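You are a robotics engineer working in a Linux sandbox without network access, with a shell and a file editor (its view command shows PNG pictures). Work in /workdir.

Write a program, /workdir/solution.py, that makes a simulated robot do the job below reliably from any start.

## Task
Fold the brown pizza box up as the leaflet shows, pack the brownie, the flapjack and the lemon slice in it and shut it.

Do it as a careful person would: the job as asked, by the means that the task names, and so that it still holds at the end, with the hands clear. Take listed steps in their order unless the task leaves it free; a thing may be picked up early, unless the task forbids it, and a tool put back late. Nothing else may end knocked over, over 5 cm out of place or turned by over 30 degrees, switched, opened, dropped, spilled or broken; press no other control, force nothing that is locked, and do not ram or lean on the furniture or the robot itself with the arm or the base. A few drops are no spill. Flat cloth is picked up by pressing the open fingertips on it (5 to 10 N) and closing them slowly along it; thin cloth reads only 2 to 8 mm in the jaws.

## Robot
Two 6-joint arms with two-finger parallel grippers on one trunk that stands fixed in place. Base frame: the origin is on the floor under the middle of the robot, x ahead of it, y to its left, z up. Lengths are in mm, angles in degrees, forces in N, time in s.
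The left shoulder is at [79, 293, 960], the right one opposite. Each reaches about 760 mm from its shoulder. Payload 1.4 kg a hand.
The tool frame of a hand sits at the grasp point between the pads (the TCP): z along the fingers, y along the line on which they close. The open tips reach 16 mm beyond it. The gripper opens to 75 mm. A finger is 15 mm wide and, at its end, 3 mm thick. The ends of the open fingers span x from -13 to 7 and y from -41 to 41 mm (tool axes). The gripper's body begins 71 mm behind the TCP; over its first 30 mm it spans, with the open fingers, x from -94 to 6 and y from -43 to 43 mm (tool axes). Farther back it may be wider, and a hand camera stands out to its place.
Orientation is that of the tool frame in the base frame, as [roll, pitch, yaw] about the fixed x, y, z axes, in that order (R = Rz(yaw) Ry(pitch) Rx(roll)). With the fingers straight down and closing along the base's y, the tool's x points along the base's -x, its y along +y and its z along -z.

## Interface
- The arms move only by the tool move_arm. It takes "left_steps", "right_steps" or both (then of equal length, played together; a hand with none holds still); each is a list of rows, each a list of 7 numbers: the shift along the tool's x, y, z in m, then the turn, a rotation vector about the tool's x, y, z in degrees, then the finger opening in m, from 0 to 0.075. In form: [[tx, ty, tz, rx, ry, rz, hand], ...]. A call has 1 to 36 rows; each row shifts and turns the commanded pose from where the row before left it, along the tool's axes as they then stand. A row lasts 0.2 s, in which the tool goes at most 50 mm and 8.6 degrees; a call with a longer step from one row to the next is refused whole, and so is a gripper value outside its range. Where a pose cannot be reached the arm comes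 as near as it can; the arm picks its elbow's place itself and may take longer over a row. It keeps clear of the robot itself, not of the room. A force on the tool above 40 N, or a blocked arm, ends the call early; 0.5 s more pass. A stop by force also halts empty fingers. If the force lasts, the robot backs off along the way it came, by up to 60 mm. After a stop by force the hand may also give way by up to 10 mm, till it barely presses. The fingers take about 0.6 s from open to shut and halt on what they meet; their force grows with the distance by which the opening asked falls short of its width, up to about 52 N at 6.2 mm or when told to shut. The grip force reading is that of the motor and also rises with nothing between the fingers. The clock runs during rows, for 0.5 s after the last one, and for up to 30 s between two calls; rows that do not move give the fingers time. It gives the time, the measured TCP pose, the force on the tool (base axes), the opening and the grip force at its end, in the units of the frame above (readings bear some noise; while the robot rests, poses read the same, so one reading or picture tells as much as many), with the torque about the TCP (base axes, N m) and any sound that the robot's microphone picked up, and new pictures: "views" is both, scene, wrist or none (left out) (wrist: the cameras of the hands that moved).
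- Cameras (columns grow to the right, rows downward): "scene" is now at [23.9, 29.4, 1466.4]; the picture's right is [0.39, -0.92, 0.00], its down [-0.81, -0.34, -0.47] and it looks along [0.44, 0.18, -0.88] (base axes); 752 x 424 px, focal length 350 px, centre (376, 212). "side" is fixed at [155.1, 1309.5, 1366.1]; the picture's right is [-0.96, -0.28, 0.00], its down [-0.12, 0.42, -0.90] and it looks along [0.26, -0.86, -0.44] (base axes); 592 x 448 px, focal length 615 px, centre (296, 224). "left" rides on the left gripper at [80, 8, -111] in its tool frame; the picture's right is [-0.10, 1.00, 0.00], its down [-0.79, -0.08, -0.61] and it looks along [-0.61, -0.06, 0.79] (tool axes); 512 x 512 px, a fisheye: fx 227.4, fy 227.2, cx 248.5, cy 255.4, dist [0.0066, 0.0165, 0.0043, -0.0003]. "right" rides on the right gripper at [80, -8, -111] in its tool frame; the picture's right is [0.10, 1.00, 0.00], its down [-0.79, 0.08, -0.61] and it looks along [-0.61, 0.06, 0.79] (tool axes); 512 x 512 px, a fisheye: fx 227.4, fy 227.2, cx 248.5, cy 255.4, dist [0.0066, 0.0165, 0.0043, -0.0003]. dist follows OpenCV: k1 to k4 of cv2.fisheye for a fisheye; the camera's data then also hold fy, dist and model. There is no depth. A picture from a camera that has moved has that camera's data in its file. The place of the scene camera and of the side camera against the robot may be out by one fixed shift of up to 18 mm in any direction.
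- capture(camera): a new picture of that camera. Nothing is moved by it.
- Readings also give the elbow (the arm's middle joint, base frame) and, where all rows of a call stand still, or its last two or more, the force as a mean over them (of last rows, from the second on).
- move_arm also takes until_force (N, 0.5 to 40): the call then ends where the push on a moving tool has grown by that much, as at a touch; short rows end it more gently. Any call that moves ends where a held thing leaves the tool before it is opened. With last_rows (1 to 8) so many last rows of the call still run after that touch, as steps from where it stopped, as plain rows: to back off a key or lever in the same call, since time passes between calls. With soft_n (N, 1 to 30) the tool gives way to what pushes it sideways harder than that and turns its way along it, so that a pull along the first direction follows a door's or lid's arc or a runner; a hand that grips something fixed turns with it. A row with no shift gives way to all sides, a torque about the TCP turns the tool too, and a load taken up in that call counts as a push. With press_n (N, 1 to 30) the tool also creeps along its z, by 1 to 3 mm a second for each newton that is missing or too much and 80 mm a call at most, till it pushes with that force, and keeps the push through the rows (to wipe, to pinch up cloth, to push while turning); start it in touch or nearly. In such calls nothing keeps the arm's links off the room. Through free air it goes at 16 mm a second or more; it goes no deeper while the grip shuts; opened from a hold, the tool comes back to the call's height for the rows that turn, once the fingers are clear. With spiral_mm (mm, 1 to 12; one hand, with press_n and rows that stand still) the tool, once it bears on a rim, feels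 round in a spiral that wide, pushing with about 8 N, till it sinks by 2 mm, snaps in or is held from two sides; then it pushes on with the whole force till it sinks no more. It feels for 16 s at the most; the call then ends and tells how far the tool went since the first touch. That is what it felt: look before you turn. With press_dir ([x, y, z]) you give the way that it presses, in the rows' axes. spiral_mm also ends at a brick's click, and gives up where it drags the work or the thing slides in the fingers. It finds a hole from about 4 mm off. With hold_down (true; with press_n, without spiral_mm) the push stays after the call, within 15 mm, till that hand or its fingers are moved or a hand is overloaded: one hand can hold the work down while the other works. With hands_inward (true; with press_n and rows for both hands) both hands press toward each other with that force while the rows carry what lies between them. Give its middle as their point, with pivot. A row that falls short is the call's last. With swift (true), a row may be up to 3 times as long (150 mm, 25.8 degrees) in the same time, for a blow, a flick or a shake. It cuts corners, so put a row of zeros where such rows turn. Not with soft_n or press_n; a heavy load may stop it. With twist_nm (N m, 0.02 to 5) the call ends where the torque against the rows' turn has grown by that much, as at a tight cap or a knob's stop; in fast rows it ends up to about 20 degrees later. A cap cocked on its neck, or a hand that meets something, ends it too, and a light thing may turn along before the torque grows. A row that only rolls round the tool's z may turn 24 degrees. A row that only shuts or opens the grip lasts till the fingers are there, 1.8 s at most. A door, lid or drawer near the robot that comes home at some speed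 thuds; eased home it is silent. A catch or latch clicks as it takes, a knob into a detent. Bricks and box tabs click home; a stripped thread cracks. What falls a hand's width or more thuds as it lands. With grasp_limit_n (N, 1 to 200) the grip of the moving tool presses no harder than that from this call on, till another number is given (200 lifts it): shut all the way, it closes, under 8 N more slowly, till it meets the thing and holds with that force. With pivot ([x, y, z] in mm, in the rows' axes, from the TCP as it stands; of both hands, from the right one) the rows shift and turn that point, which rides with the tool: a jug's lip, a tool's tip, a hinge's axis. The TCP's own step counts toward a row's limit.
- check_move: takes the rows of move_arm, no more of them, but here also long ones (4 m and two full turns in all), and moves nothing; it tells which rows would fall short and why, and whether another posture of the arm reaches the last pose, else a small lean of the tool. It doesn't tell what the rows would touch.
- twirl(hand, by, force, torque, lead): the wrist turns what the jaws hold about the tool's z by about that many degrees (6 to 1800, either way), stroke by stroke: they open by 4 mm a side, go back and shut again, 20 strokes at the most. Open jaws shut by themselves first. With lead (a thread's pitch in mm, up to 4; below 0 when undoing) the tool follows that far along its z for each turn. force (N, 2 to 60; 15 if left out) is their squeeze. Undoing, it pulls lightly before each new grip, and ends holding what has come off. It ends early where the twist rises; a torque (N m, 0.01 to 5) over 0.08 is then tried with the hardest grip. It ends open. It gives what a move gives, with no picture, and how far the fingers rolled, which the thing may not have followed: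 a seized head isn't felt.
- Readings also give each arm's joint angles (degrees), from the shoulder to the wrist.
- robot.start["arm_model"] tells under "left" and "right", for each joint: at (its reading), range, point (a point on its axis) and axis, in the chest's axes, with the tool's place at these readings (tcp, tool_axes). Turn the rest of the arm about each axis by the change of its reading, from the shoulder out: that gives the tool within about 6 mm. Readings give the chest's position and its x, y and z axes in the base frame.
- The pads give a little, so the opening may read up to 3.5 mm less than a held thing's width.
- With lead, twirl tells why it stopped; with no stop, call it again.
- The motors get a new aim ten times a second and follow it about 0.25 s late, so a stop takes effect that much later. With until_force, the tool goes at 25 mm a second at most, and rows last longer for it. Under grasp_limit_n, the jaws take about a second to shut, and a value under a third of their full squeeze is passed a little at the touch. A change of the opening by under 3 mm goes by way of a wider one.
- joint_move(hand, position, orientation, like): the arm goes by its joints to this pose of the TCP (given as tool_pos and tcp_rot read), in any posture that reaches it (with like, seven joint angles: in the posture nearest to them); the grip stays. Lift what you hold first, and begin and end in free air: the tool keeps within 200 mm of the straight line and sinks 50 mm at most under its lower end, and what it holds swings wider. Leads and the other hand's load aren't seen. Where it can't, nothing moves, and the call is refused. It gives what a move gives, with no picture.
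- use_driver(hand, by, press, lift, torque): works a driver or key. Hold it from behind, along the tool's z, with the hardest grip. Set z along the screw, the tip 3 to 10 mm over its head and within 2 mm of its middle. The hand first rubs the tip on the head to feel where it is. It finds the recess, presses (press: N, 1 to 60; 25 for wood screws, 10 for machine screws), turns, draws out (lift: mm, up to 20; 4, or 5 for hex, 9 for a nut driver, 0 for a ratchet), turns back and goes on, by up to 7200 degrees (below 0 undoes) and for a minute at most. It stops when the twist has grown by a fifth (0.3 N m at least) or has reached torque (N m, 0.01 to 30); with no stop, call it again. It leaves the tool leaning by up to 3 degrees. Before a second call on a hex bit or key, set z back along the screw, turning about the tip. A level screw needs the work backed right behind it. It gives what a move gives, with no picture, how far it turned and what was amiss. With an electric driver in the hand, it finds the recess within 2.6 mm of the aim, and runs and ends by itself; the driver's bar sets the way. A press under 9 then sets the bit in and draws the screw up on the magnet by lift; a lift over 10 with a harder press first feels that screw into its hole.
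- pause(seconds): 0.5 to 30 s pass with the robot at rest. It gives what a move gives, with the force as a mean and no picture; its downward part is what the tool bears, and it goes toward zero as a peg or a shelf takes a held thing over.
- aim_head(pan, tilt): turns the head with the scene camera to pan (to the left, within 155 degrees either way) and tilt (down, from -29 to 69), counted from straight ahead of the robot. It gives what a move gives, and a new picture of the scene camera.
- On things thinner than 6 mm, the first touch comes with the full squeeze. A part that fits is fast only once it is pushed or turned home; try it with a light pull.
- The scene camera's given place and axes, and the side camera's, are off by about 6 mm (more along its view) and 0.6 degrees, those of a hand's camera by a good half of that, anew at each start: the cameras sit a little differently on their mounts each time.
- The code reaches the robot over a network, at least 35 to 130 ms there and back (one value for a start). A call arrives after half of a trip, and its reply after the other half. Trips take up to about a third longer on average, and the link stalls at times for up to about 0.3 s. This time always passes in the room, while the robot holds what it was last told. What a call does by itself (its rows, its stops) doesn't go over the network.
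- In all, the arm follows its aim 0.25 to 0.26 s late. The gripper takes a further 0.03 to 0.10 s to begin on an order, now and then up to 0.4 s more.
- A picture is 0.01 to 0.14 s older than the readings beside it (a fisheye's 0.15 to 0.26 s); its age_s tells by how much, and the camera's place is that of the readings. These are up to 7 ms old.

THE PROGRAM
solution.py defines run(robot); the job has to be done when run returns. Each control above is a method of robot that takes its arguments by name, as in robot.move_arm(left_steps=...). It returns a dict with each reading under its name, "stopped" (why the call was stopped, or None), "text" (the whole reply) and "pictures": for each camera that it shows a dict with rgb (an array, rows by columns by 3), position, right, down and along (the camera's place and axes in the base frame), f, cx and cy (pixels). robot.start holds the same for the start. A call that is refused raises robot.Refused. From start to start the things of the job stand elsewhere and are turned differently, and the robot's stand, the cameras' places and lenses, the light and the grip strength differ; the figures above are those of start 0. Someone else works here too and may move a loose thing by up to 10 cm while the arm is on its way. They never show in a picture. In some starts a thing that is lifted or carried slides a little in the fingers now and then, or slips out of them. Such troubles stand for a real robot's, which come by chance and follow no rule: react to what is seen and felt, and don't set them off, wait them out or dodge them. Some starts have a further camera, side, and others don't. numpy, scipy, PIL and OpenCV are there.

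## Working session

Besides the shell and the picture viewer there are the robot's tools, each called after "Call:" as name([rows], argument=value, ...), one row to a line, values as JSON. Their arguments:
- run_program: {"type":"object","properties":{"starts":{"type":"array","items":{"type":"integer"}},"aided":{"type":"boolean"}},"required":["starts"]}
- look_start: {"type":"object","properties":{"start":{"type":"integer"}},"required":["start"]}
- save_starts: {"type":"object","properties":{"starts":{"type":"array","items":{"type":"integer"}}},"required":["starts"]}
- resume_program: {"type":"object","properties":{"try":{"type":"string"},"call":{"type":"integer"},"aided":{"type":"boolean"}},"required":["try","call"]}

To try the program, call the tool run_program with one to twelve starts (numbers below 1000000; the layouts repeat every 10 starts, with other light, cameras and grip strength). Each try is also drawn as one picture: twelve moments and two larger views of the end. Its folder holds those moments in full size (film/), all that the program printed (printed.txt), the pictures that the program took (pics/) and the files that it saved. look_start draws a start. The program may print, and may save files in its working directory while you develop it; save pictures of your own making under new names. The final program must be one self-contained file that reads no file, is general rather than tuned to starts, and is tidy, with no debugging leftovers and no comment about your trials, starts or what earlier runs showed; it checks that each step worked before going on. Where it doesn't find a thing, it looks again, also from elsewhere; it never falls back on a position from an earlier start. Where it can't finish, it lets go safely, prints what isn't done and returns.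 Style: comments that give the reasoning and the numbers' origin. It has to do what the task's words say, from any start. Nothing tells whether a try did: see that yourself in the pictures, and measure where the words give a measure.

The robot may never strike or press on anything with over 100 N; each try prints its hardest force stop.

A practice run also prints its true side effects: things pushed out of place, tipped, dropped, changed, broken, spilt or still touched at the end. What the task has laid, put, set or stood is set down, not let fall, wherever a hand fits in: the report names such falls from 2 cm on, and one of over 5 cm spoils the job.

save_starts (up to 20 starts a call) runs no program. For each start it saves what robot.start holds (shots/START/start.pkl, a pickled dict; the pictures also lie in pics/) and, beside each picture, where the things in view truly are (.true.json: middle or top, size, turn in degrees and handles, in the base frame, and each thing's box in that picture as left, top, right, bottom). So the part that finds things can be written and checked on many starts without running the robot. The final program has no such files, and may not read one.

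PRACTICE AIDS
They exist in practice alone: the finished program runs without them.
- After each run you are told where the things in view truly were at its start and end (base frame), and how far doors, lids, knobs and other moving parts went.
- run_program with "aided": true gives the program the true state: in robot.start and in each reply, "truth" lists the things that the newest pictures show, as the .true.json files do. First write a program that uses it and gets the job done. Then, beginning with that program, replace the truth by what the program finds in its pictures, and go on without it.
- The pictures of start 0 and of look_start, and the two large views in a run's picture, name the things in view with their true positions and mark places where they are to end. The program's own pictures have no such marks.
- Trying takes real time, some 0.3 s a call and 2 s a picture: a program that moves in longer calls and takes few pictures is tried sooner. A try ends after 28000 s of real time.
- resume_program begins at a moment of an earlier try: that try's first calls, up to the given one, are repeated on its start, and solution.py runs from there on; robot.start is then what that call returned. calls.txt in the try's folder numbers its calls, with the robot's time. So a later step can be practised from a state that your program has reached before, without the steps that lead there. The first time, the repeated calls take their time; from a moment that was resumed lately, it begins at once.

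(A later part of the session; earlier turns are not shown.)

```bash
cd /workdir; head -c 5000 runs/087_start300/log.txt; echo; cat runs/087_start300/printed.txt | head -30; head -90 runs/087_start300/calls.txt | cut -c1-200
```

```text
left tip [ 1.7 -1.1 -4.4] fit [0.94, 0.94]
left tip [ 2.2 -1.7 -4.2] fit [0.99, 0.99]
left tip [ 0.5 -1.5 -3.7] fit [0.92, 0.92]
right tip [ 0.6 -2.8  2.8] fit [0.9, 0.9]
right tip [ 0.5 -2.6  2.4] fit [0.81]
right tip [ 1.1 -3.1  2.5] fit [0.94, 0.94]
resid [0.9 0.6 1.2 0.2 1.2 2.1]
gauge [ 4.4  5.7 -0.3] edges 293.0 -356.0 scene True fingers [ 1.7 -1.5 -2.2] [ 0.6 -2.8  4.5]
== MARK K1 call 19 t 34.9
   cake brownie 0.80
   cake flapjack 0.82
   cake lemon slice 0.79
V 22 found brownie [ 405.8 -163.7   -8.1] err [-1.7 -0.6 -0.8]
V 22 found flapjack [410.1 -61.2 -79.8] err [-0.9 -0.1  0.5]
V 22 found lemon slice [ 685.2 -140.4   64.6] err [-2.4 -2.   0.9]
clear ['flapjack'] [('flapjack', False, array([ 328., -250.,   90.]))]
   cake flapjack 0.86
V 24 hover flapjack [410.7 -65.5 -81.2] err [-0.2 -4.5 -0.9]
      settle [-4.5 -4.8 -5.9]
   cake flapjack 0.72
V 27 low flapjack [409.2 -63.1 -80.4] err [-1.8 -2.1 -0.2]
      settle [-3.5 -0.8 -3. ]
  29 round r at [ -25.5 -314.2    7.6] miss [ 1.  -0.2  1. ] F [-1.5  0.1 -1.4] gap 64.5
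   30 cake grip 15.2 gap 39.7 tips [  -6.  -309.3    8. ] [ -44.7 -318.2    7.9] F [-0.6  0.4 -0.7]
      settle [-1.6 -2.5 -3.3]
   34 laid grip 15.3 gap 39.7 tips [ -85.5 -504.2   10.5] [-125.1 -507.    11.4] F [-0.7 -0.5 14.7]
   # 35 ['stopped in row 1 (right hand): the force on the tool passed its limit at 40 N (the readings are from after the stop); the commanded pose is now the measured one']
   ## ['left_tool_pos: [261.3, 415.9, 976.8]', 'left_contact_force: [-0.1, 0.5, 0.8]', 'left_finger_gap: 74.9', 'left_joint angles: [-29.6, -2.2, 0.0, 106.9, 71.9, 90.8, 1.0]', 'right_tool_pos: [326.8, -259.3, 759.3]', 'right_contact_force: [-1.0, -0.7, 3.5]', 'right_finger_gap: 49.5', 'right_joint angles: [13.1, 21.0, 0.0, 136.2, 20.1, 82.4, -80.3]']
!! moving the flapjack aside a move was cut short: stopped in row 1 (right hand): the force on the tool passed its limit at 40 N (the readings are from after the stop); the commanded pose is now the measured one
   cake brownie 0.79
   cake flapjack 0.64
   cake lemon slice 0.79
V 41 found brownie [ 405.8 -163.7   -8.1] err [-1.7 -0.6 -0.9]
V 41 found flapjack [ 322.  -245.7  -89.1] err [-2.1 -1.1  1.2]
V 41 found lemon slice [ 685.3 -140.4   64.4] err [-2.4 -2.1  0.7]
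clear [] []
== MARK K2 call 41 t 74.8
   confirm [0.3 2.4 0.1] [0.3 2.4 0.1] [233, 233, 229]
  45 slid l at [ 14.4 119.3   2.6] miss [ 6.4 -8.7  1.2] F [ 2.6 -0.3  6.3] gap 0.0
  45 slid r at [ -48.5 -164.5    3.1] miss [-8.5  5.5 -0.3] F [-6.3  1.4 10.2] gap 0.2
   fit 171 233
   fit 171 233
V 49 look [423.9 148.2  32.7] err [-1.   4.3  0. ] 
   confirm [ 0.4 -0.4  0.3] [ 0.4 -0.4  0.3] [176, 176, 177]
  54 slid l at [ 10.5 128.4   2.6] miss [2.5 0.4 1.2] F [ 3.  -1.5  7.1] gap 0.0
  54 slid r at [ -42.4 -157.5    2.4] miss [-2.4 12.5 -0.7] F [-5.   2.4 11.5] gap 0.2
   fit 186 241
   fit 186 241
V 58 look [421.7 131.3  37. ] err [-0.1  3.4 -0.8] 
left tip [ 1.6 -1.1 -3.8] fit [0.81, 0.82]
left tip [ 2.3 -1.6 -4.2] fit [0.97, 0.97]
left tip [ 0.7 -1.4 -3.2] fit [0.92, 0.92]
left tip [ 1.8 -1.1 -3.7] fit [0.78, 0.79]
left tip None fit [0.95, 0.95]
left tip [ 1.6 -0.7 -4.2] fit [0.68, 0.68]
left tip [ 2.2 -2.1 -3.9] fit [0.81, 0.8]
right tip [ 0.9 -2.6  2.1] fit [0.76, 0.76]
right tip [ 0.6 -2.4  1.9] fit []
right tip [ 1.2 -2.8  1.6] fit [0.93, 0.93]
right tip [ 0.8 -2.6  2.1] fit [0.79, 0.79]
right tip [ 1.3 -2.8  2.5] fit [0.79, 0.79]
right tip [ 1.1 -2.8  2.2] fit [0.69, 0.69]
right tip [ 0.2 -2.5  1.9] fit [0.8, 0.8]
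resid [0.8 1.1 0.9 1.2 1.5 1.6]
gauge [ 1.9  1.5 -1.5] edges 287.0 -362.0 scene True fingers [ 1.7 -1.4 -1.9] [ 0.9 -2.7  4.2]
== MARK K3 call 92 t 180.7
   confirm [4.2 3.  0. ] [4.2 3.  0. ] [128, 127, 66]
      settle [-8.5  8.7 -3. ]
  100 engaged r at [-142.8  -75.6   -0.4] miss [ 5.  -3.6  1. ] F [-12.5   1.1   3.2] gap 0.0
  101 lifted r at [-135.2  -76.4   24.8] miss [ -0.1  -4.4 -13.7] F [-16.2   0.1   0.1] gap 0.0
   bears 78.2
  103 under r at [-141.4  -73.4    2.1] miss [ 6.4 -1.4  3.5] F [-9.  -1.1  2.8] gap 0.0
  104 second r at [-133.7  -74.    24.3] miss [-6.6 -2.  -8.2] F [-13.2   1.2  -0.7] gap 0.0
   bears 55.9
  105 over r at [-61.  -72.7  39.7] miss [ 9.6 -0.7  1.5] F [-8.7  0.6  2.2] gap 0.0
  110 home r at [-52.2 -73.1  29.6] miss [ 4.9 -1.1  4.4] F [-5.9  1.   9.1] gap 0.0
   fit 211 258
V 117 look [423.7 125.9  37.1] err [1.8 2.4 0.6] side- 87/87 fe- -12/-12 be- -9/-11
== MARK side- call 118 t 247.6
   confirm [ 0.7 -5.5 -0.3] [ 0.7 -5.5 -0.3] [180, 180, 141]
      settle [-2.8 -3.8 -3.9]
  126 engaged l at [139.4  71.2  -0.5] miss [-8.4  1.2  1. ] F [10.9 -4.2  2.6] gap 0.2
  127 lifted l at [132.4  70.8  25.4] miss [ -2.8   0.8 -13.1] F [14.2 -2.7 -2.5] gap 0.2
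   bears 69.2
  129 under l at [140.8  68.    0.9] miss [-7.  -2.   2.3] F [ 8.6 -2.7  0.6] gap 0.2
  130 second l at [130.7  67.9  25.9] miss [ 3.6 -2.1 -6.6] F [12.3 -3.7 -1.9] gap 0.2
   bears 48.7
  131 over l at [64.7 70.3 35.5] miss [-5.8  0.3 -2.8] F [ 5.9 -4.7  1.
moving the flapjack aside: a move was cut short: stopped in row 1 (right hand): the force on the tool passed its limit at 40 N (the readings are from after the stop); the commanded pose is now the measured one
shift: a move was cut short: stopped in row 8 (right hand): the held thing left the tool; the commanded pose is now the measured one
flip: the right hand cannot reach [ 418. -201.  802.]
The box is folded, packed and shut.
1 2.6 s move_arm
2 3.7 s aim_head
3 4.6 s move_arm
4 4.7 s capture
5 7.4 s move_arm
6 7.5 s capture
7 10.5 s move_arm
8 10.5 s capture
9 15.1 s move_arm
10 15.2 s capture
11 17.7 s move_arm
12 22.7 s move_arm
13 22.8 s capture
14 25.4 s move_arm
15 25.4 s capture
16 29.6 s move_arm
17 29.7 s capture
18 34.9 s move_arm
19 34.9 s capture
20 37.0 s move_arm
21 37.9 s move_arm
22 38.0 s capture
23 44.0 s move_arm
24 44.0 s capture
25 45.6 s move_arm
26 46.8 s move_arm
27 46.9 s capture
28 48.9 s move_arm
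29 50.0 s move_arm
30 53.8 s move_arm
31 55.9 s move_arm
32 58.5 s move_arm
33 59.6 s move_arm
34 62.6 s move_arm
35 63.4 s move_arm
36 64.8 s move_arm
37 66.2 s move_arm
38 72.9 s move_arm
39 73.8 s move_arm
40 74.8 s move_arm
41 74.8 s capture
42 80.4 s move_arm
43 80.4 s capture
44 83.2 s move_arm
45 88.8 s move_arm
46 91.0 s move_arm
47 95.0 s move_arm
48 96.8 s move_arm
49 96.8 s capture
50 99.8 s move_arm
51 103.6 s move_arm
52 103.7 s capture
53 106.4 s move_arm
54 108.8 s move_arm
55 111.0 s move_arm
56 114.9 s move_arm
57 116.7 s move_arm
58 116.7 s capture
59 119.8 s move_arm
60 120.8 s move_arm
61 120.8 s capture
62 124.0 s move_arm
63 124.0 s capture
64 127.0 s move_arm
65 127.1 s capture
66 131.7 s move_arm
67 131.7 s capture
68 135.1 s move_arm
69 135.1 s capture
70 137.5 s move_arm
71 137.6 s capture
72 140.6 s move_arm
73 140.6 s capture
74 144.8 s move_arm
75 144.9 s capture
76 150.3 s move_arm
77 154.8 s move_arm
78 154.9 s capture
79 157.7 s move_arm
80 157.8 s capture
81 162.2 s move_arm
82 162.2 s capture
83 165.2 s move_arm
84 165.3 s capture
85 167.5 s move_arm
86 167.5 s capture
87 170.3 s move_arm
88 170.3 s capture
89 174.6 s move_arm
90 174.6 s capture
```

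```bash
cd /workdir; grep -H "passed its limit" runs/0[78]*/printed.txt | cut -c1-170; echo; grep -h " laid grip" runs/087_start*/log.txt | cut -c1-140
```

```text
runs/071_start24/printed.txt:raising the back wall: a move was cut short: stopped in row 13 (left hand): the force on the tool passed its limit at 40 N (the readings are 
runs/071_start24/printed.txt:raising the back wall: a move was cut short: stopped in row 5 (left hand): the force on the tool passed its limit at 40 N (the readings are f
runs/071_start24/printed.txt:raising the back wall: a move was cut short: stopped in row 2 (left hand): the force on the tool passed its limit at 40 N (the readings are f
runs/071_start24/printed.txt:raising the back wall: a move was cut short: stopped in row 13 (left hand): the force on the tool passed its limit at 40 N (the readings are 
runs/071_start25/printed.txt:raising the back wall: a move was cut short: stopped in row 4 (left hand): the force on the tool passed its limit at 40 N (the readings are f
runs/071_start25/printed.txt:raising the back wall: a move was cut short: stopped in row 4 (left hand): the force on the tool passed its limit at 40 N (the readings are f
runs/071_start25/printed.txt:raising the back wall: a move was cut short: stopped in row 5 (left hand): the force on the tool passed its limit at 40 N (the readings are f
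runs/071_start25/printed.txt:raising the back wall: a move was cut short: stopped in row 4 (left hand): the force on the tool passed its limit at 40 N (the readings are f
runs/075_start40/printed.txt:locking the front wall: a move was cut short: stopped in row 13 (left hand): the force on the tool passed its limit at 41 N (the readings are
runs/077_start40/printed.txt:locking the front wall: a move was cut short: stopped in row 7 (right hand): the force on the tool passed its limit at 40 N (the readings are
runs/077_start45/printed.txt:locking the front wall: a move was cut short: stopped in row 18 (right hand): the force on the tool passed its limit at 40 N (the readings ar
runs/077_start45/printed.txt:locking the front wall: a move was cut short: stopped in row 9 (right hand): the force on the tool passed its limit at 40 N (the readings are
runs/077_start50/printed.txt:packing the lemon slice: a move was cut short: stopped in row 1 (right hand): the force on the tool passed its limit at 40 N (the readings ar
runs/077_start51/printed.txt:folding the ears in: a move was cut short: stopped in row 6 (right hand): the force on the tool passed its limit at 40 N (the readings are fr
runs/077_start57/printed.txt:locking the front wall: a move was cut short: stopped in row 8 (right hand): the force on the tool passed its limit at 40 N (the readings are
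runs/078_start64/printed.txt:sliding the box: a move was cut short: stopped in row 11 (right hand): the force on the tool passed its limit at 40 N (the readings are from 
runs/078_start69/printed.txt:folding the ears in: a move was cut short: stopped in row 7 (right hand): the force on the tool passed its limit at 40 N (the readings are fr
runs/080_start65/printed.txt:packing the flapjack: a move was cut short: stopped in row 3 (right hand): the force on the tool passed its limit at 42 N (the readings are f
runs/081_start90/printed.txt:moving the flapjack aside: a move was cut short: stopped in row 1 (right hand): the force on the tool passed its limit at 40 N (the readings 
runs/082_start105/printed.txt:locking the front wall: a move was cut short: stopped in row 5 (right hand): the force on the tool passed its limit at 40 N (the readings ar
runs/083_start6816/printed.txt:sliding the box: a move was cut short: stopped in row 12 (right hand): the force on the tool passed its limit at 40 N (the readings are fro
runs/083_start6816/printed.txt:packing the lemon slice: a move was cut short: stopped in row 4 (right hand): the force on the tool passed its limit at 40 N (the readings 
runs/087_start300/printed.txt:moving the flapjack aside: a move was cut short: stopped in row 1 (right hand): the force on the tool passed its limit at 40 N (the readings

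   34 laid grip 15.3 gap 39.7 tips [ -85.5 -504.2   10.5] [-125.1 -507.    11.4] F [-0.7 -0.5 14.7]
   367 laid grip 11.7 gap 40.1 tips [-26.7  12.9   9.6] [-26.7  52.9   9.1] F [-0.9 -0.5  7.1]
   396 laid grip 11.2 gap 40.0 tips [-21.1 -24.7   5.8] [-21.   15.3   5.7] F [-2.1 -0.   4.2]
   462 laid grip 9.5 gap 39.8 tips [   8.1 -315.     6.8] [ -27.8 -297.9    6.9] F [-0.3  0.1  6.1]
   498 laid grip 14.6 gap 39.7 tips [-18.3 -58.2   7.7] [-18.2 -18.5   7.5] F [-0.6 -0.7  2.4]
   345 laid grip 7.9 gap 39.7 tips [-27.4  12.9   9.5] [-27.9  52.6   8.9] F [ 2.3 -0.4  7.2]
   372 laid grip 14.9 gap 39.4 tips [-35.4 -26.5  10.7] [-35.3  12.9  10.4] F [-0.6 -1.4  6.2]
   423 laid grip 14.9 gap 39.6 tips [ -37.3 -364.5    7.4] [ -76.7 -360.3    8.2] F [-1.   0.6  9.1]
   529 laid grip 12.0 gap 39.9 tips [-137.9 -257.3    1. ] [-174.3 -241.     1.5] F [-0.3  0.8  1.9]
   625 laid grip 13.8 gap 39.9 tips [-23.3 -58.2  13.3] [-23.1 -18.3  13.5] F [-0.6 -0.6  7.7]
   340 laid grip 14.6 gap 39.8 tips [-17.8  15.3  12.2] [-17.9  55.1  12. ] F [-3.4 -2.2  5.9]
   363 laid grip 7.9 gap 39.9 tips [-113.6 -324.1    4.7] [-106.3 -284.9    4.9] F [ 0.1 -0.3  5.3]
   403 laid grip 14.8 gap 39.6 tips [-20.  -27.3   9.5] [-20.   12.3   9.4] F [-0.1 -0.3  4.8]
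   444 laid grip 14.4 gap 39.4 tips [ -35.7 -362.9    2.9] [ -74.8 -358.4    3.6] F [ 0.9 -0.9  5.4]
   521 laid grip 12.1 gap 39.9 tips [-19.7 -58.    9.7] [-20.  -18.1   9.5] F [2.5 0.8 4.8]
   339 laid grip 13.1 gap 39.7 tips [-26.8  15.1   5.4] [-26.9  54.8   5. ] F [ 0.6 -1.7  5.9]
   366 laid grip 12.3 gap 40.1 tips [-21.5 -23.8   7. ] [-21.4  16.3   6.9] F [0.4 0.8 5.3]
   429 laid grip 14.1 gap 39.6 tips [ -36.3 -356.     3.6] [ -75.7 -351.3    4.1] F [-2.7 -1.6  7.5]
   522 laid grip 10.2 gap 39.6 tips [-128.7 -236.3    4.8] [-164.8 -220.     5.2] F [-3.4 -0.1 11.9]
   620 laid grip 9.5 gap 39.9 tips [-23.5 -59.   10.6] [-23.8 -19.1  10.3] F [-2.2 -1.1  9.2]
   46 laid grip 14.3 gap 39.7 tips [  10.6 -466.3    4.2] [   0.4 -428.     3.9] F [ 0.6 -1.   6. ]
   379 laid grip 13.9 gap 39.8 tips [-25.4  14.8   9.6] [-25.3  54.6   9.3] F [-1.9  0.   4. ]
   406 laid grip 15.1 gap 39.7 tips [-24.2 -24.3   6.4] [-24.   15.4   6.4] F [ 0.5 -1.1  3.9]
   451 laid grip 12.1 gap 40.0 tips [ -38.5 -361.7    3.6] [ -78.3 -357.4    4. ] F [-0.8 -0.5  5.2]
   605 laid grip 13.8 gap 39.6 tips [-15.7 -58.2   9.7] [-15.7 -18.6   9.5] F [ 0.7 -0.1  3.1]
   35 laid grip 9.5 gap 39.7 tips [-245.7 -322.9    6.4] [-284.8 -315.7    7.1] F [-2.8 -0.6  8. ]
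   377 laid grip 14.6 gap 39.7 tips [-18.8  17.9   9.8] [-18.8  57.6   9.8] F [ 0.6 -0.7  4.6]
   416 laid grip 15.2 gap 40.0 tips [-29.1 -22.9   3.6] [-29.4  17.1   3.4] F [-0.7 -0.1  2. ]
   364 laid grip 13.0 gap 39.8 tips [-27.4  15.2   8.9] [-27.3  55.    8.7] F [ 1.3 -1.1  6. ]
   392 laid grip 12.3 gap 39.8 tips [-30.5 -25.5   5.9] [-30.8  14.3   5.7] F [-0.7 -0.9  5.4]
   434 laid grip 11.2 gap 39.8 tips [-23.3 -56.8   5.1] [-23.2 -17.    5.2] F [1.3 0.1 6.4]
   34 laid grip 11.9 gap 39.9 tips [-334.2 -449.     9.2] [-319.  -412.1    8.8] F [-0.9 -0.1 11.3]
   66 laid grip 12.1 gap 40.1 tips [-225.6 -489.8    5.4] [-210.5 -452.7    5.3] F [-2.  -0.6  5. ]
   391 laid grip 11.7 gap 39.9 tips [-21.4  15.    9.1] [-21.3  54.9   9. ] F [-0.1  0.9  2.9]
   414 laid grip 16.1 gap 39.7 tips [-19.2 -25.7   6.8] [-19.   14.    6.7] F [1.  0.1 4.3]
   449 laid grip 11.8 gap 39.9 tips [-20.7 -57.5   7.3] [-20.6 -17.6   7.4] F [-1.6 -0.9  3. ]
```

```bash
cd /workdir; for s in 303 308 42451 309; do echo "=== $s"; awk '/MARK M /{f=1} f' runs/087_start$s/log.txt | grep -v settle | awk '/MARK M1/{exit} {print}' | cut -c1-220 | head -70; done
```

```text
=== 303
== MARK M call 320 t 747.6
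   cake flapjack 0.78
V 322 hover flapjack [ 459.6 -181.2   14.4] err [-2.1 -3.1 -0.8]
   cake flapjack 0.70
V 326 low flapjack [ 460.5 -177.5   15. ] err [-1.1  0.6 -0.2]
  330 round r at [ -49.4 -206.5    9.5] miss [ 5.  -5.2  3. ] F [ 0.4  0.3 -1.7] gap 63.4
   331 cake grip 14.7 gap 39.8 tips [ -51.6 -226.3    9.9] [ -46.  -186.9   10. ] F [ 1.2  0.2 -0.8]
   confirm [-1.3 11.4  0.2] [1.4 4.7 0.3] [288, 318, 177]
   slid -5.0
   340 laid grip 14.6 gap 39.8 tips [-17.8  15.3  12.2] [-17.9  55.1  12. ] F [-3.4 -2.2  5.9]
   fit 441 540
V 346 look [421.4  25.9  23.2] err [-0.9 -0.2 -0. ] front 90/90 top 80/80 inner 100/99 back 27/29 lid 7/ flap 68/70 side+ 90/89 fe+ 90/90 be+ 90/86 wing+ 89/ side- 90/89 fe- 90/90 be- 90/96 wing- 89/
   cake flapjack 0.81
V 347 inside flapjack [389.5  84.   18.2] err [-1.7  3.5 -2. ]
!! FAKE lemon slice
   cake lemon slice 0.84
V 349 hover lemon slice [ 453.6 -294.9   12.7] err [-3.5 -1.7 -0.5]
   cake lemon slice 0.68
V 354 low lemon slice [ 453.8 -292.4   13.3] err [-3.3  0.8  0.1]
  358 round r at [-109.  -304.9    5. ] miss [-0.5  0.4 -1.6] F [-3.5  1.4  1.4] gap 63.8
   359 cake grip 8.2 gap 39.9 tips [-111.3 -325.5    4.9] [-104.  -286.3    4.8] F [-4.3  1.6  1.5]
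!! packing the lemon slice FAKE fall
   363 laid grip 7.9 gap 39.9 tips [-113.6 -324.1    4.7] [-106.3 -284.9    4.9] F [ 0.1 -0.3  5.3]
   fit 409 503
V 368 look [424.1  24.4  22.5] err [ 1.8 -1.7 -0.8] front 90/90 top 80/80 inner 100/99 back 26/29 lid 9/ flap 68/70 side+ 90/89 fe+ 90/90 be+ 90/86 wing+ 89/ side- 90/89 fe- 90/90 be- 90/96 wing- 89/
   cake flapjack 0.82
V 369 inside flapjack [393.4  82.3  18.1] err [ 2.2  1.8 -2.1]
   cake lemon slice 0.01
   cake lemon slice 0.78
   underside lemon slice
   cake brownie 0.74
V 371 found lemon slice [ 455.3 -295.8   11. ] err [ 0.2 -0.6 -2.2]
V 371 found brownie [ 296.2 -265.9  -15.1] err [-0.3 -0.3 -1.3]
   cake brownie 0.82
V 373 hover brownie [ 292.8 -262.9  -14.3] err [-3.7  2.7 -0.5]
  378 pressed r at [-235.6 -214.6   18.3] miss [-4.5  0.7 -1.2] F [-0.  -1.4 10.5] gap 0.1
  379 drawn r at [-162.1 -230.7   18.9] miss [13.1 -6.2 -0.6] F [-3.3 -0.1  5.2] gap 0.1
   fit 413 507
V 382 look [422.9  24.7  22.8] err [ 0.6 -1.5 -0.4] front 90/90 top 80/80 inner 100/99 back 25/29 lid 9/ flap 68/70 side+ 90/89 fe+ 90/90 be+ 90/86 wing+ 89/ side- 90/89 fe- 90/90 be- 90/96 wing- 89/
   cake flapjack 0.83
V 383 inside flapjack [391.8  82.1  18.5] err [ 0.6  1.6 -1.7]
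   cake brownie 0.11
   cake brownie 0.79
   cake lemon slice 0.77
   underside lemon slice
V 385 found brownie [ 367.6 -252.4  -15.1] err [ 0.4 -1.3 -1.3]
V 385 found lemon slice [ 455.2 -295.8   10.7] err [ 0.1 -0.5 -2.5]
   cake brownie 0.71
V 387 hover brownie [ 364.6 -251.5  -13.6] err [-2.6 -0.5  0.2]
   cake brownie 0.65
V 390 low brownie [ 364.3 -250.8  -13.7] err [-2.9  0.2  0.1]
  393 round r at [-170.6 -225.3    5.6] miss [-0.1 -0.3 -1. ] F [-2.7 -0.   0.9] gap 63.7
   394 cake grip 14.6 gap 39.6 tips [-182.2 -241.1    5.7] [-158.6 -209.4    5.5] F [-2.7 -0.   1.1]
   confirm [-0.5  1.4 -0.2] [-0.5  1.4 -0.2] [314, 314, 323]
   slid -12.0
   403 laid grip 14.8 gap 39.6 tips [-20.  -27.3   9.5] [-20.   12.3   9.4] F [-0.1 -0.3  4.8]
   fit 448 542
V 409 look [421.9  25.2  23. ] err [-0.5 -1.  -0.2] front 90/90 top 80/80 inner 100/99 back 27/29 lid 7/ flap 68/70 side+ 90/89 fe+ 90/90 be+ 90/86 wing+ 89/ side- 90/89 fe- 90/90 be- 90/96 wing- 89/
   cake flapjack 0.78
V 410 inside flapjack [390.7  84.9  20.6] err [-0.5  4.4  0.4]
   cake brownie 0.78
V 410 inside brownie [400.   43.6  21.4] err [-11.    0.7   4.2]
   confirm [-0.3 -2.3 -0.3] [-0.3 -2.3 -0.3] [311, 311, 317]
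   419 wall grip 52.1 gap 8.6 tips [-10.2 -97.5  17.3] [-10.2 -88.9  17.3] F [-5.7 -1.6  1.1]
   fit 409 545
   fit 409 545
V 425 look [410.2 109.7   2.3] err [ 1.6 -2.2 -0.9] front 90/90 top 80/80 inner 100/99 back 26/ lid 7/5 flap 68/70 side+ 90/89 fe+ 90/90 be+ 90/ wing+ 89/ side- 90/89 fe- 90/90 be- 90/96 wing- 89/89
   cake lemon slice 0.79
   underside lemon slice
V 428 hover lemon slice [ 452.5 -297.    11.9] err [-2.7 -1.7 -1.4]
=== 308
== MARK M call 360 t 864.9
   cake brownie 0.76
V 362 hover brownie [ 408.1 -254.3   21.4] err [-2.5 -3.8  0.5]
   cake brownie 0.64
V 365 low brownie [ 408.3 -252.    21.9] err [-2.2 -1.5  1. ]
  369 round r at [-126.9 -246.7    5.7] miss [-1.6 -0.  -0.8] F [-0.1  0.8 -2.4] gap 63.7
   370 cake grip 13.8 gap 39.9 tips [-127.5 -267.2    7.9] [-126.5 -227.3    7.9] F [ 0.4  0.4 -1.2]
   confirm [-0.1  2.5  0.2] [-0.1  2.5  0.2] [347, 347, 345]
   slid -19.0
   379 laid grip 13.9 gap 39.8 tips [-25.4  14.8   9.6] [-25.3  54.6   9.3] F [-1.9  0.   4. ]
   fit 451 529
V 385 look [419.2  18.8  23.1] err [-0.  -0.9  0.1] front 90/90 top 80/80 inner 100/99 back 30/29 lid 5/ flap 68/68 side+ 90/89 fe+ 90/90 be+ 90/90 wing+ 89/ side- 90/89 fe- 90/90 be- 90/91 wing- 89/
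   cake brownie 0.73
V 386 inside brownie [410.   76.6  57.7] err [18.7  0.4 37.8]
   cake flapjack 0.78
V 388 hover flapjack [ 362.8 -175.2   -0.4] err [-0.5 -1.  -0.3]
   cake flapjack 0.72
V 393 low flapjack [ 363.8 -173.9   -0.2] err [ 0.5  0.3 -0.1]
  397 round r at [-140.3 -151.9    4.7] miss [-1.4 -0.3 -1.8] F [-0.9 -0.6  1.5] gap 63.7
   398 cake grip 14.7 gap 39.7 tips [-149.4 -169.8    3.5] [-133.7 -133.3    3.4] F [-1.6 -0.7  2.3]
   confirm [-1.2 -0.6 -0.4] [-1.2 -0.6 -0.4] [348, 348, 340]
   slid -18.0
   406 laid grip 15.1 gap 39.7 tips [-24.2 -24.3   6.4] [-24.   15.4   6.4] F [ 0.5 -1.1  3.9]
   fit 446 524
V 412 look [418.2  18.3  23.1] err [-1.  -1.4  0.1] front 90/90 top 80/80 inner 100/99 back 29/29 lid 6/ flap 68/68 side+ 90/89 fe+ 90/90 be+ 90/90 wing+ 89/ side- 90/89 fe- 90/90 be- 90/91 wing- 89/
   cake brownie 0.68
V 413 inside brownie [384.2  81.7  26. ] err [-7.1  5.5  6.1]
   cake flapjack 0.83
V 413 inside flapjack [401.6  36.2  19.9] err [-2.4  2.8  0. ]
   confirm [ 1.3 -2.5 -0.1] [ 1.3 -2.5 -0.1] [354, 354, 323]
   422 wall grip 51.9 gap 8.7 tips [ -9.8 -97.9  19.3] [ -9.8 -89.2  19.3] F [ 1.7 -0.2  0.2]
   fit 413 541
V 428 look [415.1 108.3   2.3] err [ 0.3 -2.3 -0.6] front 90/90 top 80/80 inner 100/99 back 28/ lid 7/7 flap 68/68 side+ 90/89 fe+ 90/90 be+ 90/ wing+ 89/ side- 90/89 fe- 90/90 be- 90/91 wing- 89/88
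   cake lemon slice 0.83
V 431 hover lemon slice [648.3 -69.7  75.7] err [ 4.7 -3.9 -0.2]
  434 pressed r at [ 226.3 -189.    20.7] miss [ 0.4 -1.8 -0.4] F [ 0.1 -0.1  8.5] gap 0.3
  435 drawn r at [  -4.7 -309.4   19.7] miss [-7.2 -0.7 -1.5] F [3.  2.9 3.4] gap 0.3
   cake lemon slice 0.87
V 438 found lemon slice [ 417.2 -193.3   68.2] err [-1.5  2.  -1.8]
   cake lemon slice 0.79
V 440 hover lemon slice [ 417.2 -196.3   69.6] err [-1.4 -0.9 -0.3]
   cake lemon slice 0.74
V 445 low lemon slice [ 417.9 -195.    69.9] err [-0.7  0.4 -0.1]
  446 round r at [ -13.9 -315.2    6. ] miss [ 0.8  0.2 -0.5] F [ 0.7 -0.2  0.7] gap 64.5
   447 cake grip 11.5 gap 40.0 tips [   2.8 -323.7    3.5] [ -34.2 -308.5    3.6] F [ 0.2 -0.2  2.2]
   451 laid grip 12.1 gap 40.0 tips [ -38.5 -361.7    3.6] [ -78.3 -357.4    4. ] F [-0.8 -0.5  5.2]
   cake lemon slice 0.79
V 457 found lemon slice [ 372.1 -236.9  -94.3] err [-2.2  1.2 -0.2]
== MARK T call 457 t 1048.1
   cake lemon slice 0.68
V 459 hover lemon slice [ 371.6 -240.2  -94.1] err [-2.8 -2.1 -0. ]
  464 round r at [ -59.1 -342.1    5. ] miss [-1.8  2.3 -1.9] F [ 0.3 -1.   1.8] gap 69.7
   465 cake grip 14.5 gap 39.9 tips [ -38.8 -344.     4.5] [ -78.5 -339.6    4.6] F [-0.7 -0.7  2.2]
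T 466 gripped ([408.0, 105.0, 741.0], 2.0, 0) {'back': 29.5, 'lid': 6.6, 'flap': 67.6}
T 467 gripped ([408.0, 105.0, 741.0], 2.0, 0) {'back': 29.5, 'lid': 6.6, 'flap': 67.6}
  470 stood r at [ -56.5 -347.    46.6] miss [1.3 1.6 0.1] F [-2.5 -1.6  4.6] gap 39.9
T 471 stood ([408.0, 105.0, 741.0], 2.0, 0) {'back': 29.5, 'lid': 6.6, 'flap': 67.6}
{'name': 'lemon slice', 'centre': [364.0, -238.0, 791.0], 'size': [100.0, 40.0, 21.0], 'yaw': -171.0, 'tilt': 90, 'foot_top_z': [740.0, 841.0]}
T 473 released ([408.0, 105.0, 741.0], 2.0, 0) {'back': 29.5, 'lid': 6.6, 'flap': 67.6}
{'name': 'lemon slice', 'centre': [365.0, -238.0, 790.0], 'size': [100.0, 40.0, 21.0], 'yaw': -159.0, 'tilt': 90, 'foot_top_z': [740.0, 840.0]}
  475 round r at [ -57.1 -343.8   46.9] miss [0.1 0.2 0. ] F [-0.3  0.1 -2.4] gap 72.0
   476 cake grip 14.8 gap 39.5 tips [ -34.  -347.    49.9] [ -73.2 -342.4   49.5] F [ 0.2  0.3 -1. ]
T 477 gripped ([408.0, 105.0, 741.0], 2.0, 0) {'back': 29.5, 'lid': 6.6, 'flap': 67.6}
T 478 gripped ([408.0, 105.0, 741.0], 2.0, 0) {'back': 29.5, 'lid': 6.6, 'flap': 67.6}
  482 stood r at [ -56.9 -350.4   13.5] miss [ 0.7 -2.3  7. ] F [-1.1 -0.6  7.2] gap 39.5
T 483 stood ([408.0, 105.0, 741.0], 2.0, 0) {'back': 29.5, 'lid': 6.6, 'flap': 67.6}
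{'name': 'lemon slice', 'centre': [363.0, -246.0, 751.0], 'size': [100.0, 40.0, 21.0], 'yaw': 85.0, 'tilt': 180, 'foot_top_z': [740.0, 761.0]}
T 485 released ([408.0, 105.0, 741.0], 2.0, 0) {'back': 29.5, 'lid': 6.6, 'flap': 67.6}
{'name': 'lemon slice', 'centre': [363.0, -246.0, 750.0], 'size': [100.0, 40.0, 21.0], 'yaw': 85.0, 'tilt': 180, 'foot_top_z': [740.0, 761.0]}
   cake lemon slice 0.76
=== 42451
== MARK M call 341 t 800.1
   cake brownie 0.65
V 343 hover brownie [ 411.3 -228.   -88.5] err [-0.  -5.9 -0.3]
   cake brownie 0.68
V 348 low brownie [ 412.2 -222.1  -88.4] err [ 0.8  0.  -0.2]
  352 round r at [-106.8 -226.4    6.7] miss [1.3 0.3 0.2] F [ 0.1 -0.4 -2.3] gap 63.8
   353 cake grip 13.6 gap 39.8 tips [ -88.1 -233.3    7.9] [-125.4 -219.2    7.9] F [-0.5 -0.6 -1.1]
   confirm [0.4 3.  0.7] [0.4 3.  0.7] [335, 335, 316]
   slid -17.0
   364 laid grip 13.0 gap 39.8 tips [-27.4  15.2   8.9] [-27.3  55.    8.7] F [ 1.3 -1.1  6. ]
   fit 437 520
V 370 look [424.9  13.7  22.9] err [-1.3 -1.2  0.1] front 90/90 top 80/80 inner 100/99 back 30/30 lid 5/ flap 68/69 side+ 90/89 fe+ 90/90 be+ 90/86 wing+ 89/ side- 90/89 fe- 90/90 be- 90/90 wing- 89/
   cake brownie 0.74
V 371 inside brownie [391.6  66.8  20.6] err [-1.8 -1.2  0.8]
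   cake flapjack 0.81
V 373 hover flapjack [ 539.2 -192.7   35.3] err [ 0.7 -4.1 -0.5]
   cake flapjack 0.75
V 378 low flapjack [ 540.5 -188.8   35.5] err [ 2.  -0.3 -0.3]
  381 round r at [  12.1 -236.9    5.9] miss [-1.1  0.3 -0.7] F [-2.3  0.3  1. ] gap 64.5
   382 cake grip 12.0 gap 39.8 tips [  14.1 -255.9    5. ] [   5.6 -217.1    5.1] F [-1.3 -0.1  2. ]
   confirm [ 1.4  0.1 -0.3] [ 1.4  0.1 -0.3] [337, 337, 342]
   slid -20.0
   392 laid grip 12.3 gap 39.8 tips [-30.5 -25.5   5.9] [-30.8  14.3   5.7] F [-0.7 -0.9  5.4]
   fit 432 516
V 398 look [426.2  13.2  22.8] err [-0.  -1.6 -0. ] front 90/90 top 80/80 inner 100/99 back 30/30 lid 5/ flap 68/69 side+ 90/89 fe+ 90/90 be+ 90/86 wing+ 89/ side- 90/89 fe- 90/90 be- 90/90 wing- 89/
   cake brownie 0.63
V 399 inside brownie [387.5  76.8  24.8] err [-5.8  8.9  5. ]
   cake flapjack 0.83
V 399 inside flapjack [404.5  31.2  20.8] err [-1.8  2.3  0. ]
   cake lemon slice 0.50
V 401 hover lemon slice [ 708.  -205.    17.6] err [ 3.6 -7.9 -0.2]
  406 pressed r at [ 176.8 -308.6   19.9] miss [ 1.3  1.7 -1.6] F [-7.4  2.2 10.2] gap 0.0
  407 drawn r at [   5.4 -267.1   18.9] miss [-2.7  0.1 -2.6] F [ 4.5 -1.2  4.9] gap 0.0
   fit 418 503
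V 410 look [425.1  12.9  22.5] err [-1.1 -1.9 -0.3] front 90/90 top 80/80 inner 100/99 back 30/30 lid 4/ flap 68/69 side+ 90/89 fe+ 90/90 be+ 90/86 wing+ 89/ side- 90/89 fe- 90/90 be- 90/90 wing- 89/
   cake brownie 0.60
V 411 inside brownie [385.4  76.5  26. ] err [-7.9  8.6  6.2]
   cake flapjack 0.84
V 411 inside flapjack [403.7  30.5  20.8] err [-2.5  1.6 -0. ]
   cake lemon slice 0.00
   cake lemon slice 0.78
V 413 found lemon slice [ 532.6 -223.2   16.2] err [-1.7  0.3 -1.6]
   cake lemon slice 0.81
V 415 hover lemon slice [ 536.7 -228.8   17.5] err [ 2.3 -5.3 -0.3]
   cake lemon slice 0.60
V 420 low lemon slice [ 537.4 -224.6   18.1] err [ 3.  -1.   0.3]
  423 round r at [  -1.3 -265.9    5.8] miss [ 0.  -0.9 -0.8] F [-1.   0.2 -2.5] gap 64.1
   424 cake grip 11.9 gap 39.8 tips [  -2.8 -286.     6.3] [   0.9 -246.4    6.3] F [-0.2  0.4 -1. ]
   confirm [1.5 0.5 0.5] [1.5 0.5 0.5] [299, 300, 303]
   slid -15.0
   434 laid grip 11.2 gap 39.8 tips [-23.3 -56.8   5.1] [-23.2 -17.    5.2] F [1.3 0.1 6.4]
   fit 439 525
V 439 look [425.9  12.8  22.7] err [-0.3 -2.  -0.1] front 90/90 top 80/80 inner 100/99 back 30/30 lid 4/ flap 68/69 side+ 90/89 fe+ 90/90 be+ 90/86 wing+ 89/ side- 90/89 fe- 90/90 be- 90/90 wing- 89/
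   cake brownie 0.57
V 440 inside brownie [386.5  75.9  25.4] err [-6.9  7.9  5.6]
   cake flapjack 0.84
V 440 inside flapjack [404.3  30.8  20.8] err [-1.9  1.9  0. ]
   cake lemon slice 0.91
V 440 inside lemon slice [432.9 -26.8  23. ] err [ 3.9 -2.6  0.1]
=== 309
== MARK M call 355 t 828.2
   cake brownie 0.61
V 357 hover brownie [ 311.2 -228.8  -89.6] err [-3.3  1.  -0.7]
   cake brownie 0.56
V 361 low brownie [ 313.4 -228.9  -89.2] err [-1.1  0.9 -0.2]
  365 round r at [-206.  -189.3    6.3] miss [-1.9  0.7 -0.2] F [-3.   0.4  0.7] gap 63.7
   366 cake grip 14.3 gap 39.7 tips [-187.  -196.6    6.2] [-224.  -182.     6.4] F [-2.8  0.2  1.2]
   confirm [0.4 0.6 0.3] [0.4 0.6 0.3] [336, 336, 353]
   slid -14.0
   377 laid grip 14.6 gap 39.7 tips [-18.8  17.9   9.8] [-18.8  57.6   9.8] F [ 0.6 -0.7  4.6]
   fit 456 538
V 383 look [427.7  14.7  22.8] err [-0.6  0.4 -0.2] front 90/90 top 80/82 inner 100/97 back 27/27 lid 6/ flap 68/68 side+ 90/89 fe+ 90/90 be+ 90/83 wing+ 89/ side- 90/89 fe- 90/90 be- 90/91 wing- 89/
   cake brownie 0.81
V 384 inside brownie [401.3  71.3  19.4] err [ 0.1 -0.5 -0.6]
   cake flapjack 0.76
V 386 hover flapjack [ 556.2 -152.1   51.1] err [ 0.1 -3.6 -0.9]
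  389 pressed r at [  51.4 -203.3   19.2] miss [-2.4  0.2 -0.8] F [-2.3  0.7  7.8] gap 0.0
  390 drawn r at [   5.  -181.2   19.9] miss [-9.7  3.7 -0.1] F [ 5.9 -2.2  6. ] gap 0.0
   fit 431 513
V 393 look [428.4  15.6  22.9] err [ 0.1  1.4 -0.1] front 90/90 top 80/82 inner 100/97 back 33/27 lid -2/ flap 68/68 side+ 90/89 fe+ 90/90 be+ 90/83 wing+ 89/ side- 90/89 fe- 90/90 be- 90/91 wing- 89/
   cake brownie 0.80
V 394 inside brownie [403.   74.1  20.3] err [1.7 2.3 0.3]
   cake flapjack 0.00
   cake flapjack 0.82
   cake lemon slice 0.83
V 396 found flapjack [ 502.4 -148.4   54.4] err [-2.7 -1.   0.4]
V 396 found lemon slice [ 693.9 -129.3  -86.5] err [-1.9 -1.3 -0.6]
   cake flapjack 0.72
V 398 hover flapjack [ 504.5 -150.5   53.8] err [-0.7 -3.  -0.2]
   cake flapjack 0.63
V 402 low flapjack [ 506.  -146.1   54.3] err [0.9 1.3 0.3]
  406 round r at [  -7.5 -187.2    2.7] miss [-2.5  1.6 -3.8] F [ 6.8 -0.3 -1.3] gap 63.8
   407 cake grip 15.9 gap 40.0 tips [   2.5 -205.5    2.8] [ -18.1 -171.2    3. ] F [ 5.7 -0.3 -1. ]
   confirm [-0.4 -2.3 -0.3] [-0.5 -2.3 -0.3] [335, 335, 320]
   slid -21.0
   416 laid grip 15.2 gap 40.0 tips [-29.1 -22.9   3.6] [-29.4  17.1   3.4] F [-0.7 -0.1  2. ]
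   fit 462 542
V 422 look [427.   14.8  22.8] err [-1.3  0.6 -0.2] front 90/90 top 80/82 inner 100/97 back 28/27 lid 5/ flap 68/68 side+ 90/89 fe+ 90/90 be+ 90/83 wing+ 89/ side- 90/89 fe- 90/90 be- 90/91 wing- 89/
   cake brownie 0.66
V 423 inside brownie [391.1  69.   40.7] err [-10.2  -2.7  20.7]
   cake flapjack 0.83
V 423 inside flapjack [413.1  35.2  19.5] err [ 0.1  4.2 -0.5]
   cake lemon slice 0.69
V 425 hover lemon slice [ 700.1 -133.2  -86.1] err [ 4.3 -5.1 -0.1]
   cake lemon slice 0.81
V 428 found lemon slice [ 769.5 -107.4  -87.3] err [-1.9 -2.7 -1.3]
!! FAR [ 769.5 -107.4  -87.3]
   cake lemon slice 0.66
V 430 hover lemon slice [ 777.3 -111.   -86.7] err [ 5.9 -6.3 -0.7]
!! packing the lemon slice the right hand cannot reach [ 778. -117.  761.]
   fit 419 504
V 433 look [426.8  11.8  22.1] err [-1.5 -2.4 -0.9] front 90/90 top 80/82 inner 100/97 back 26/27 lid 6/ flap 68/68 side+ 90/89 fe+ 90/90 be+ 90/83 wing+ 89/ side- 90/89 fe- 90/90 be- 90/91 wing- 89/
   cake brownie 0.62
V 434 inside brownie [401.5  73.1  14.5] err [ 0.2  1.3 -5.5]
   cake flapjack 0.84
V 434 inside flapjack [413.1  31.6  18.9] err [ 0.1  0.7 -1.1]
   cake lemon slice 0.00
   cake lemon slice 0.80
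V 436 found lemon slice [ 769.5 -107.4  -87.2] err [-2.  -2.7 -1.2]
   cake lemon slice 0.68
V 438 hover lemon slice [ 778.3 -114.1  -86.6] err [ 6.9 -9.4 -0.6]
!! packing the lemon slice the right hand cannot reach [ 779. -120.  761.]
   fit 421 507
V 441 look [427.   11.7  22.1] err [-1.3 -2.5 -0.9] front 90/90 top 80/82 inner 100/97 back 26/27 lid 6/ flap 68/68 side+ 90/89 fe+ 90/90 be+ 90/83 wing+ 89/ side- 90/89 fe- 90/90 be- 90/91 wing- 89/
   cake brownie 0.62
V 442 inside brownie [393.9  76.7  29.3] err [-7.4  5.   9.3]
   cake flapjack 0.84
V 442 inside flapjack [413.5  31.5  18.8] err [ 0.5  0.5 -1.2]
   cake lemon slice 0.00
   cake lemon slice 0.80
```

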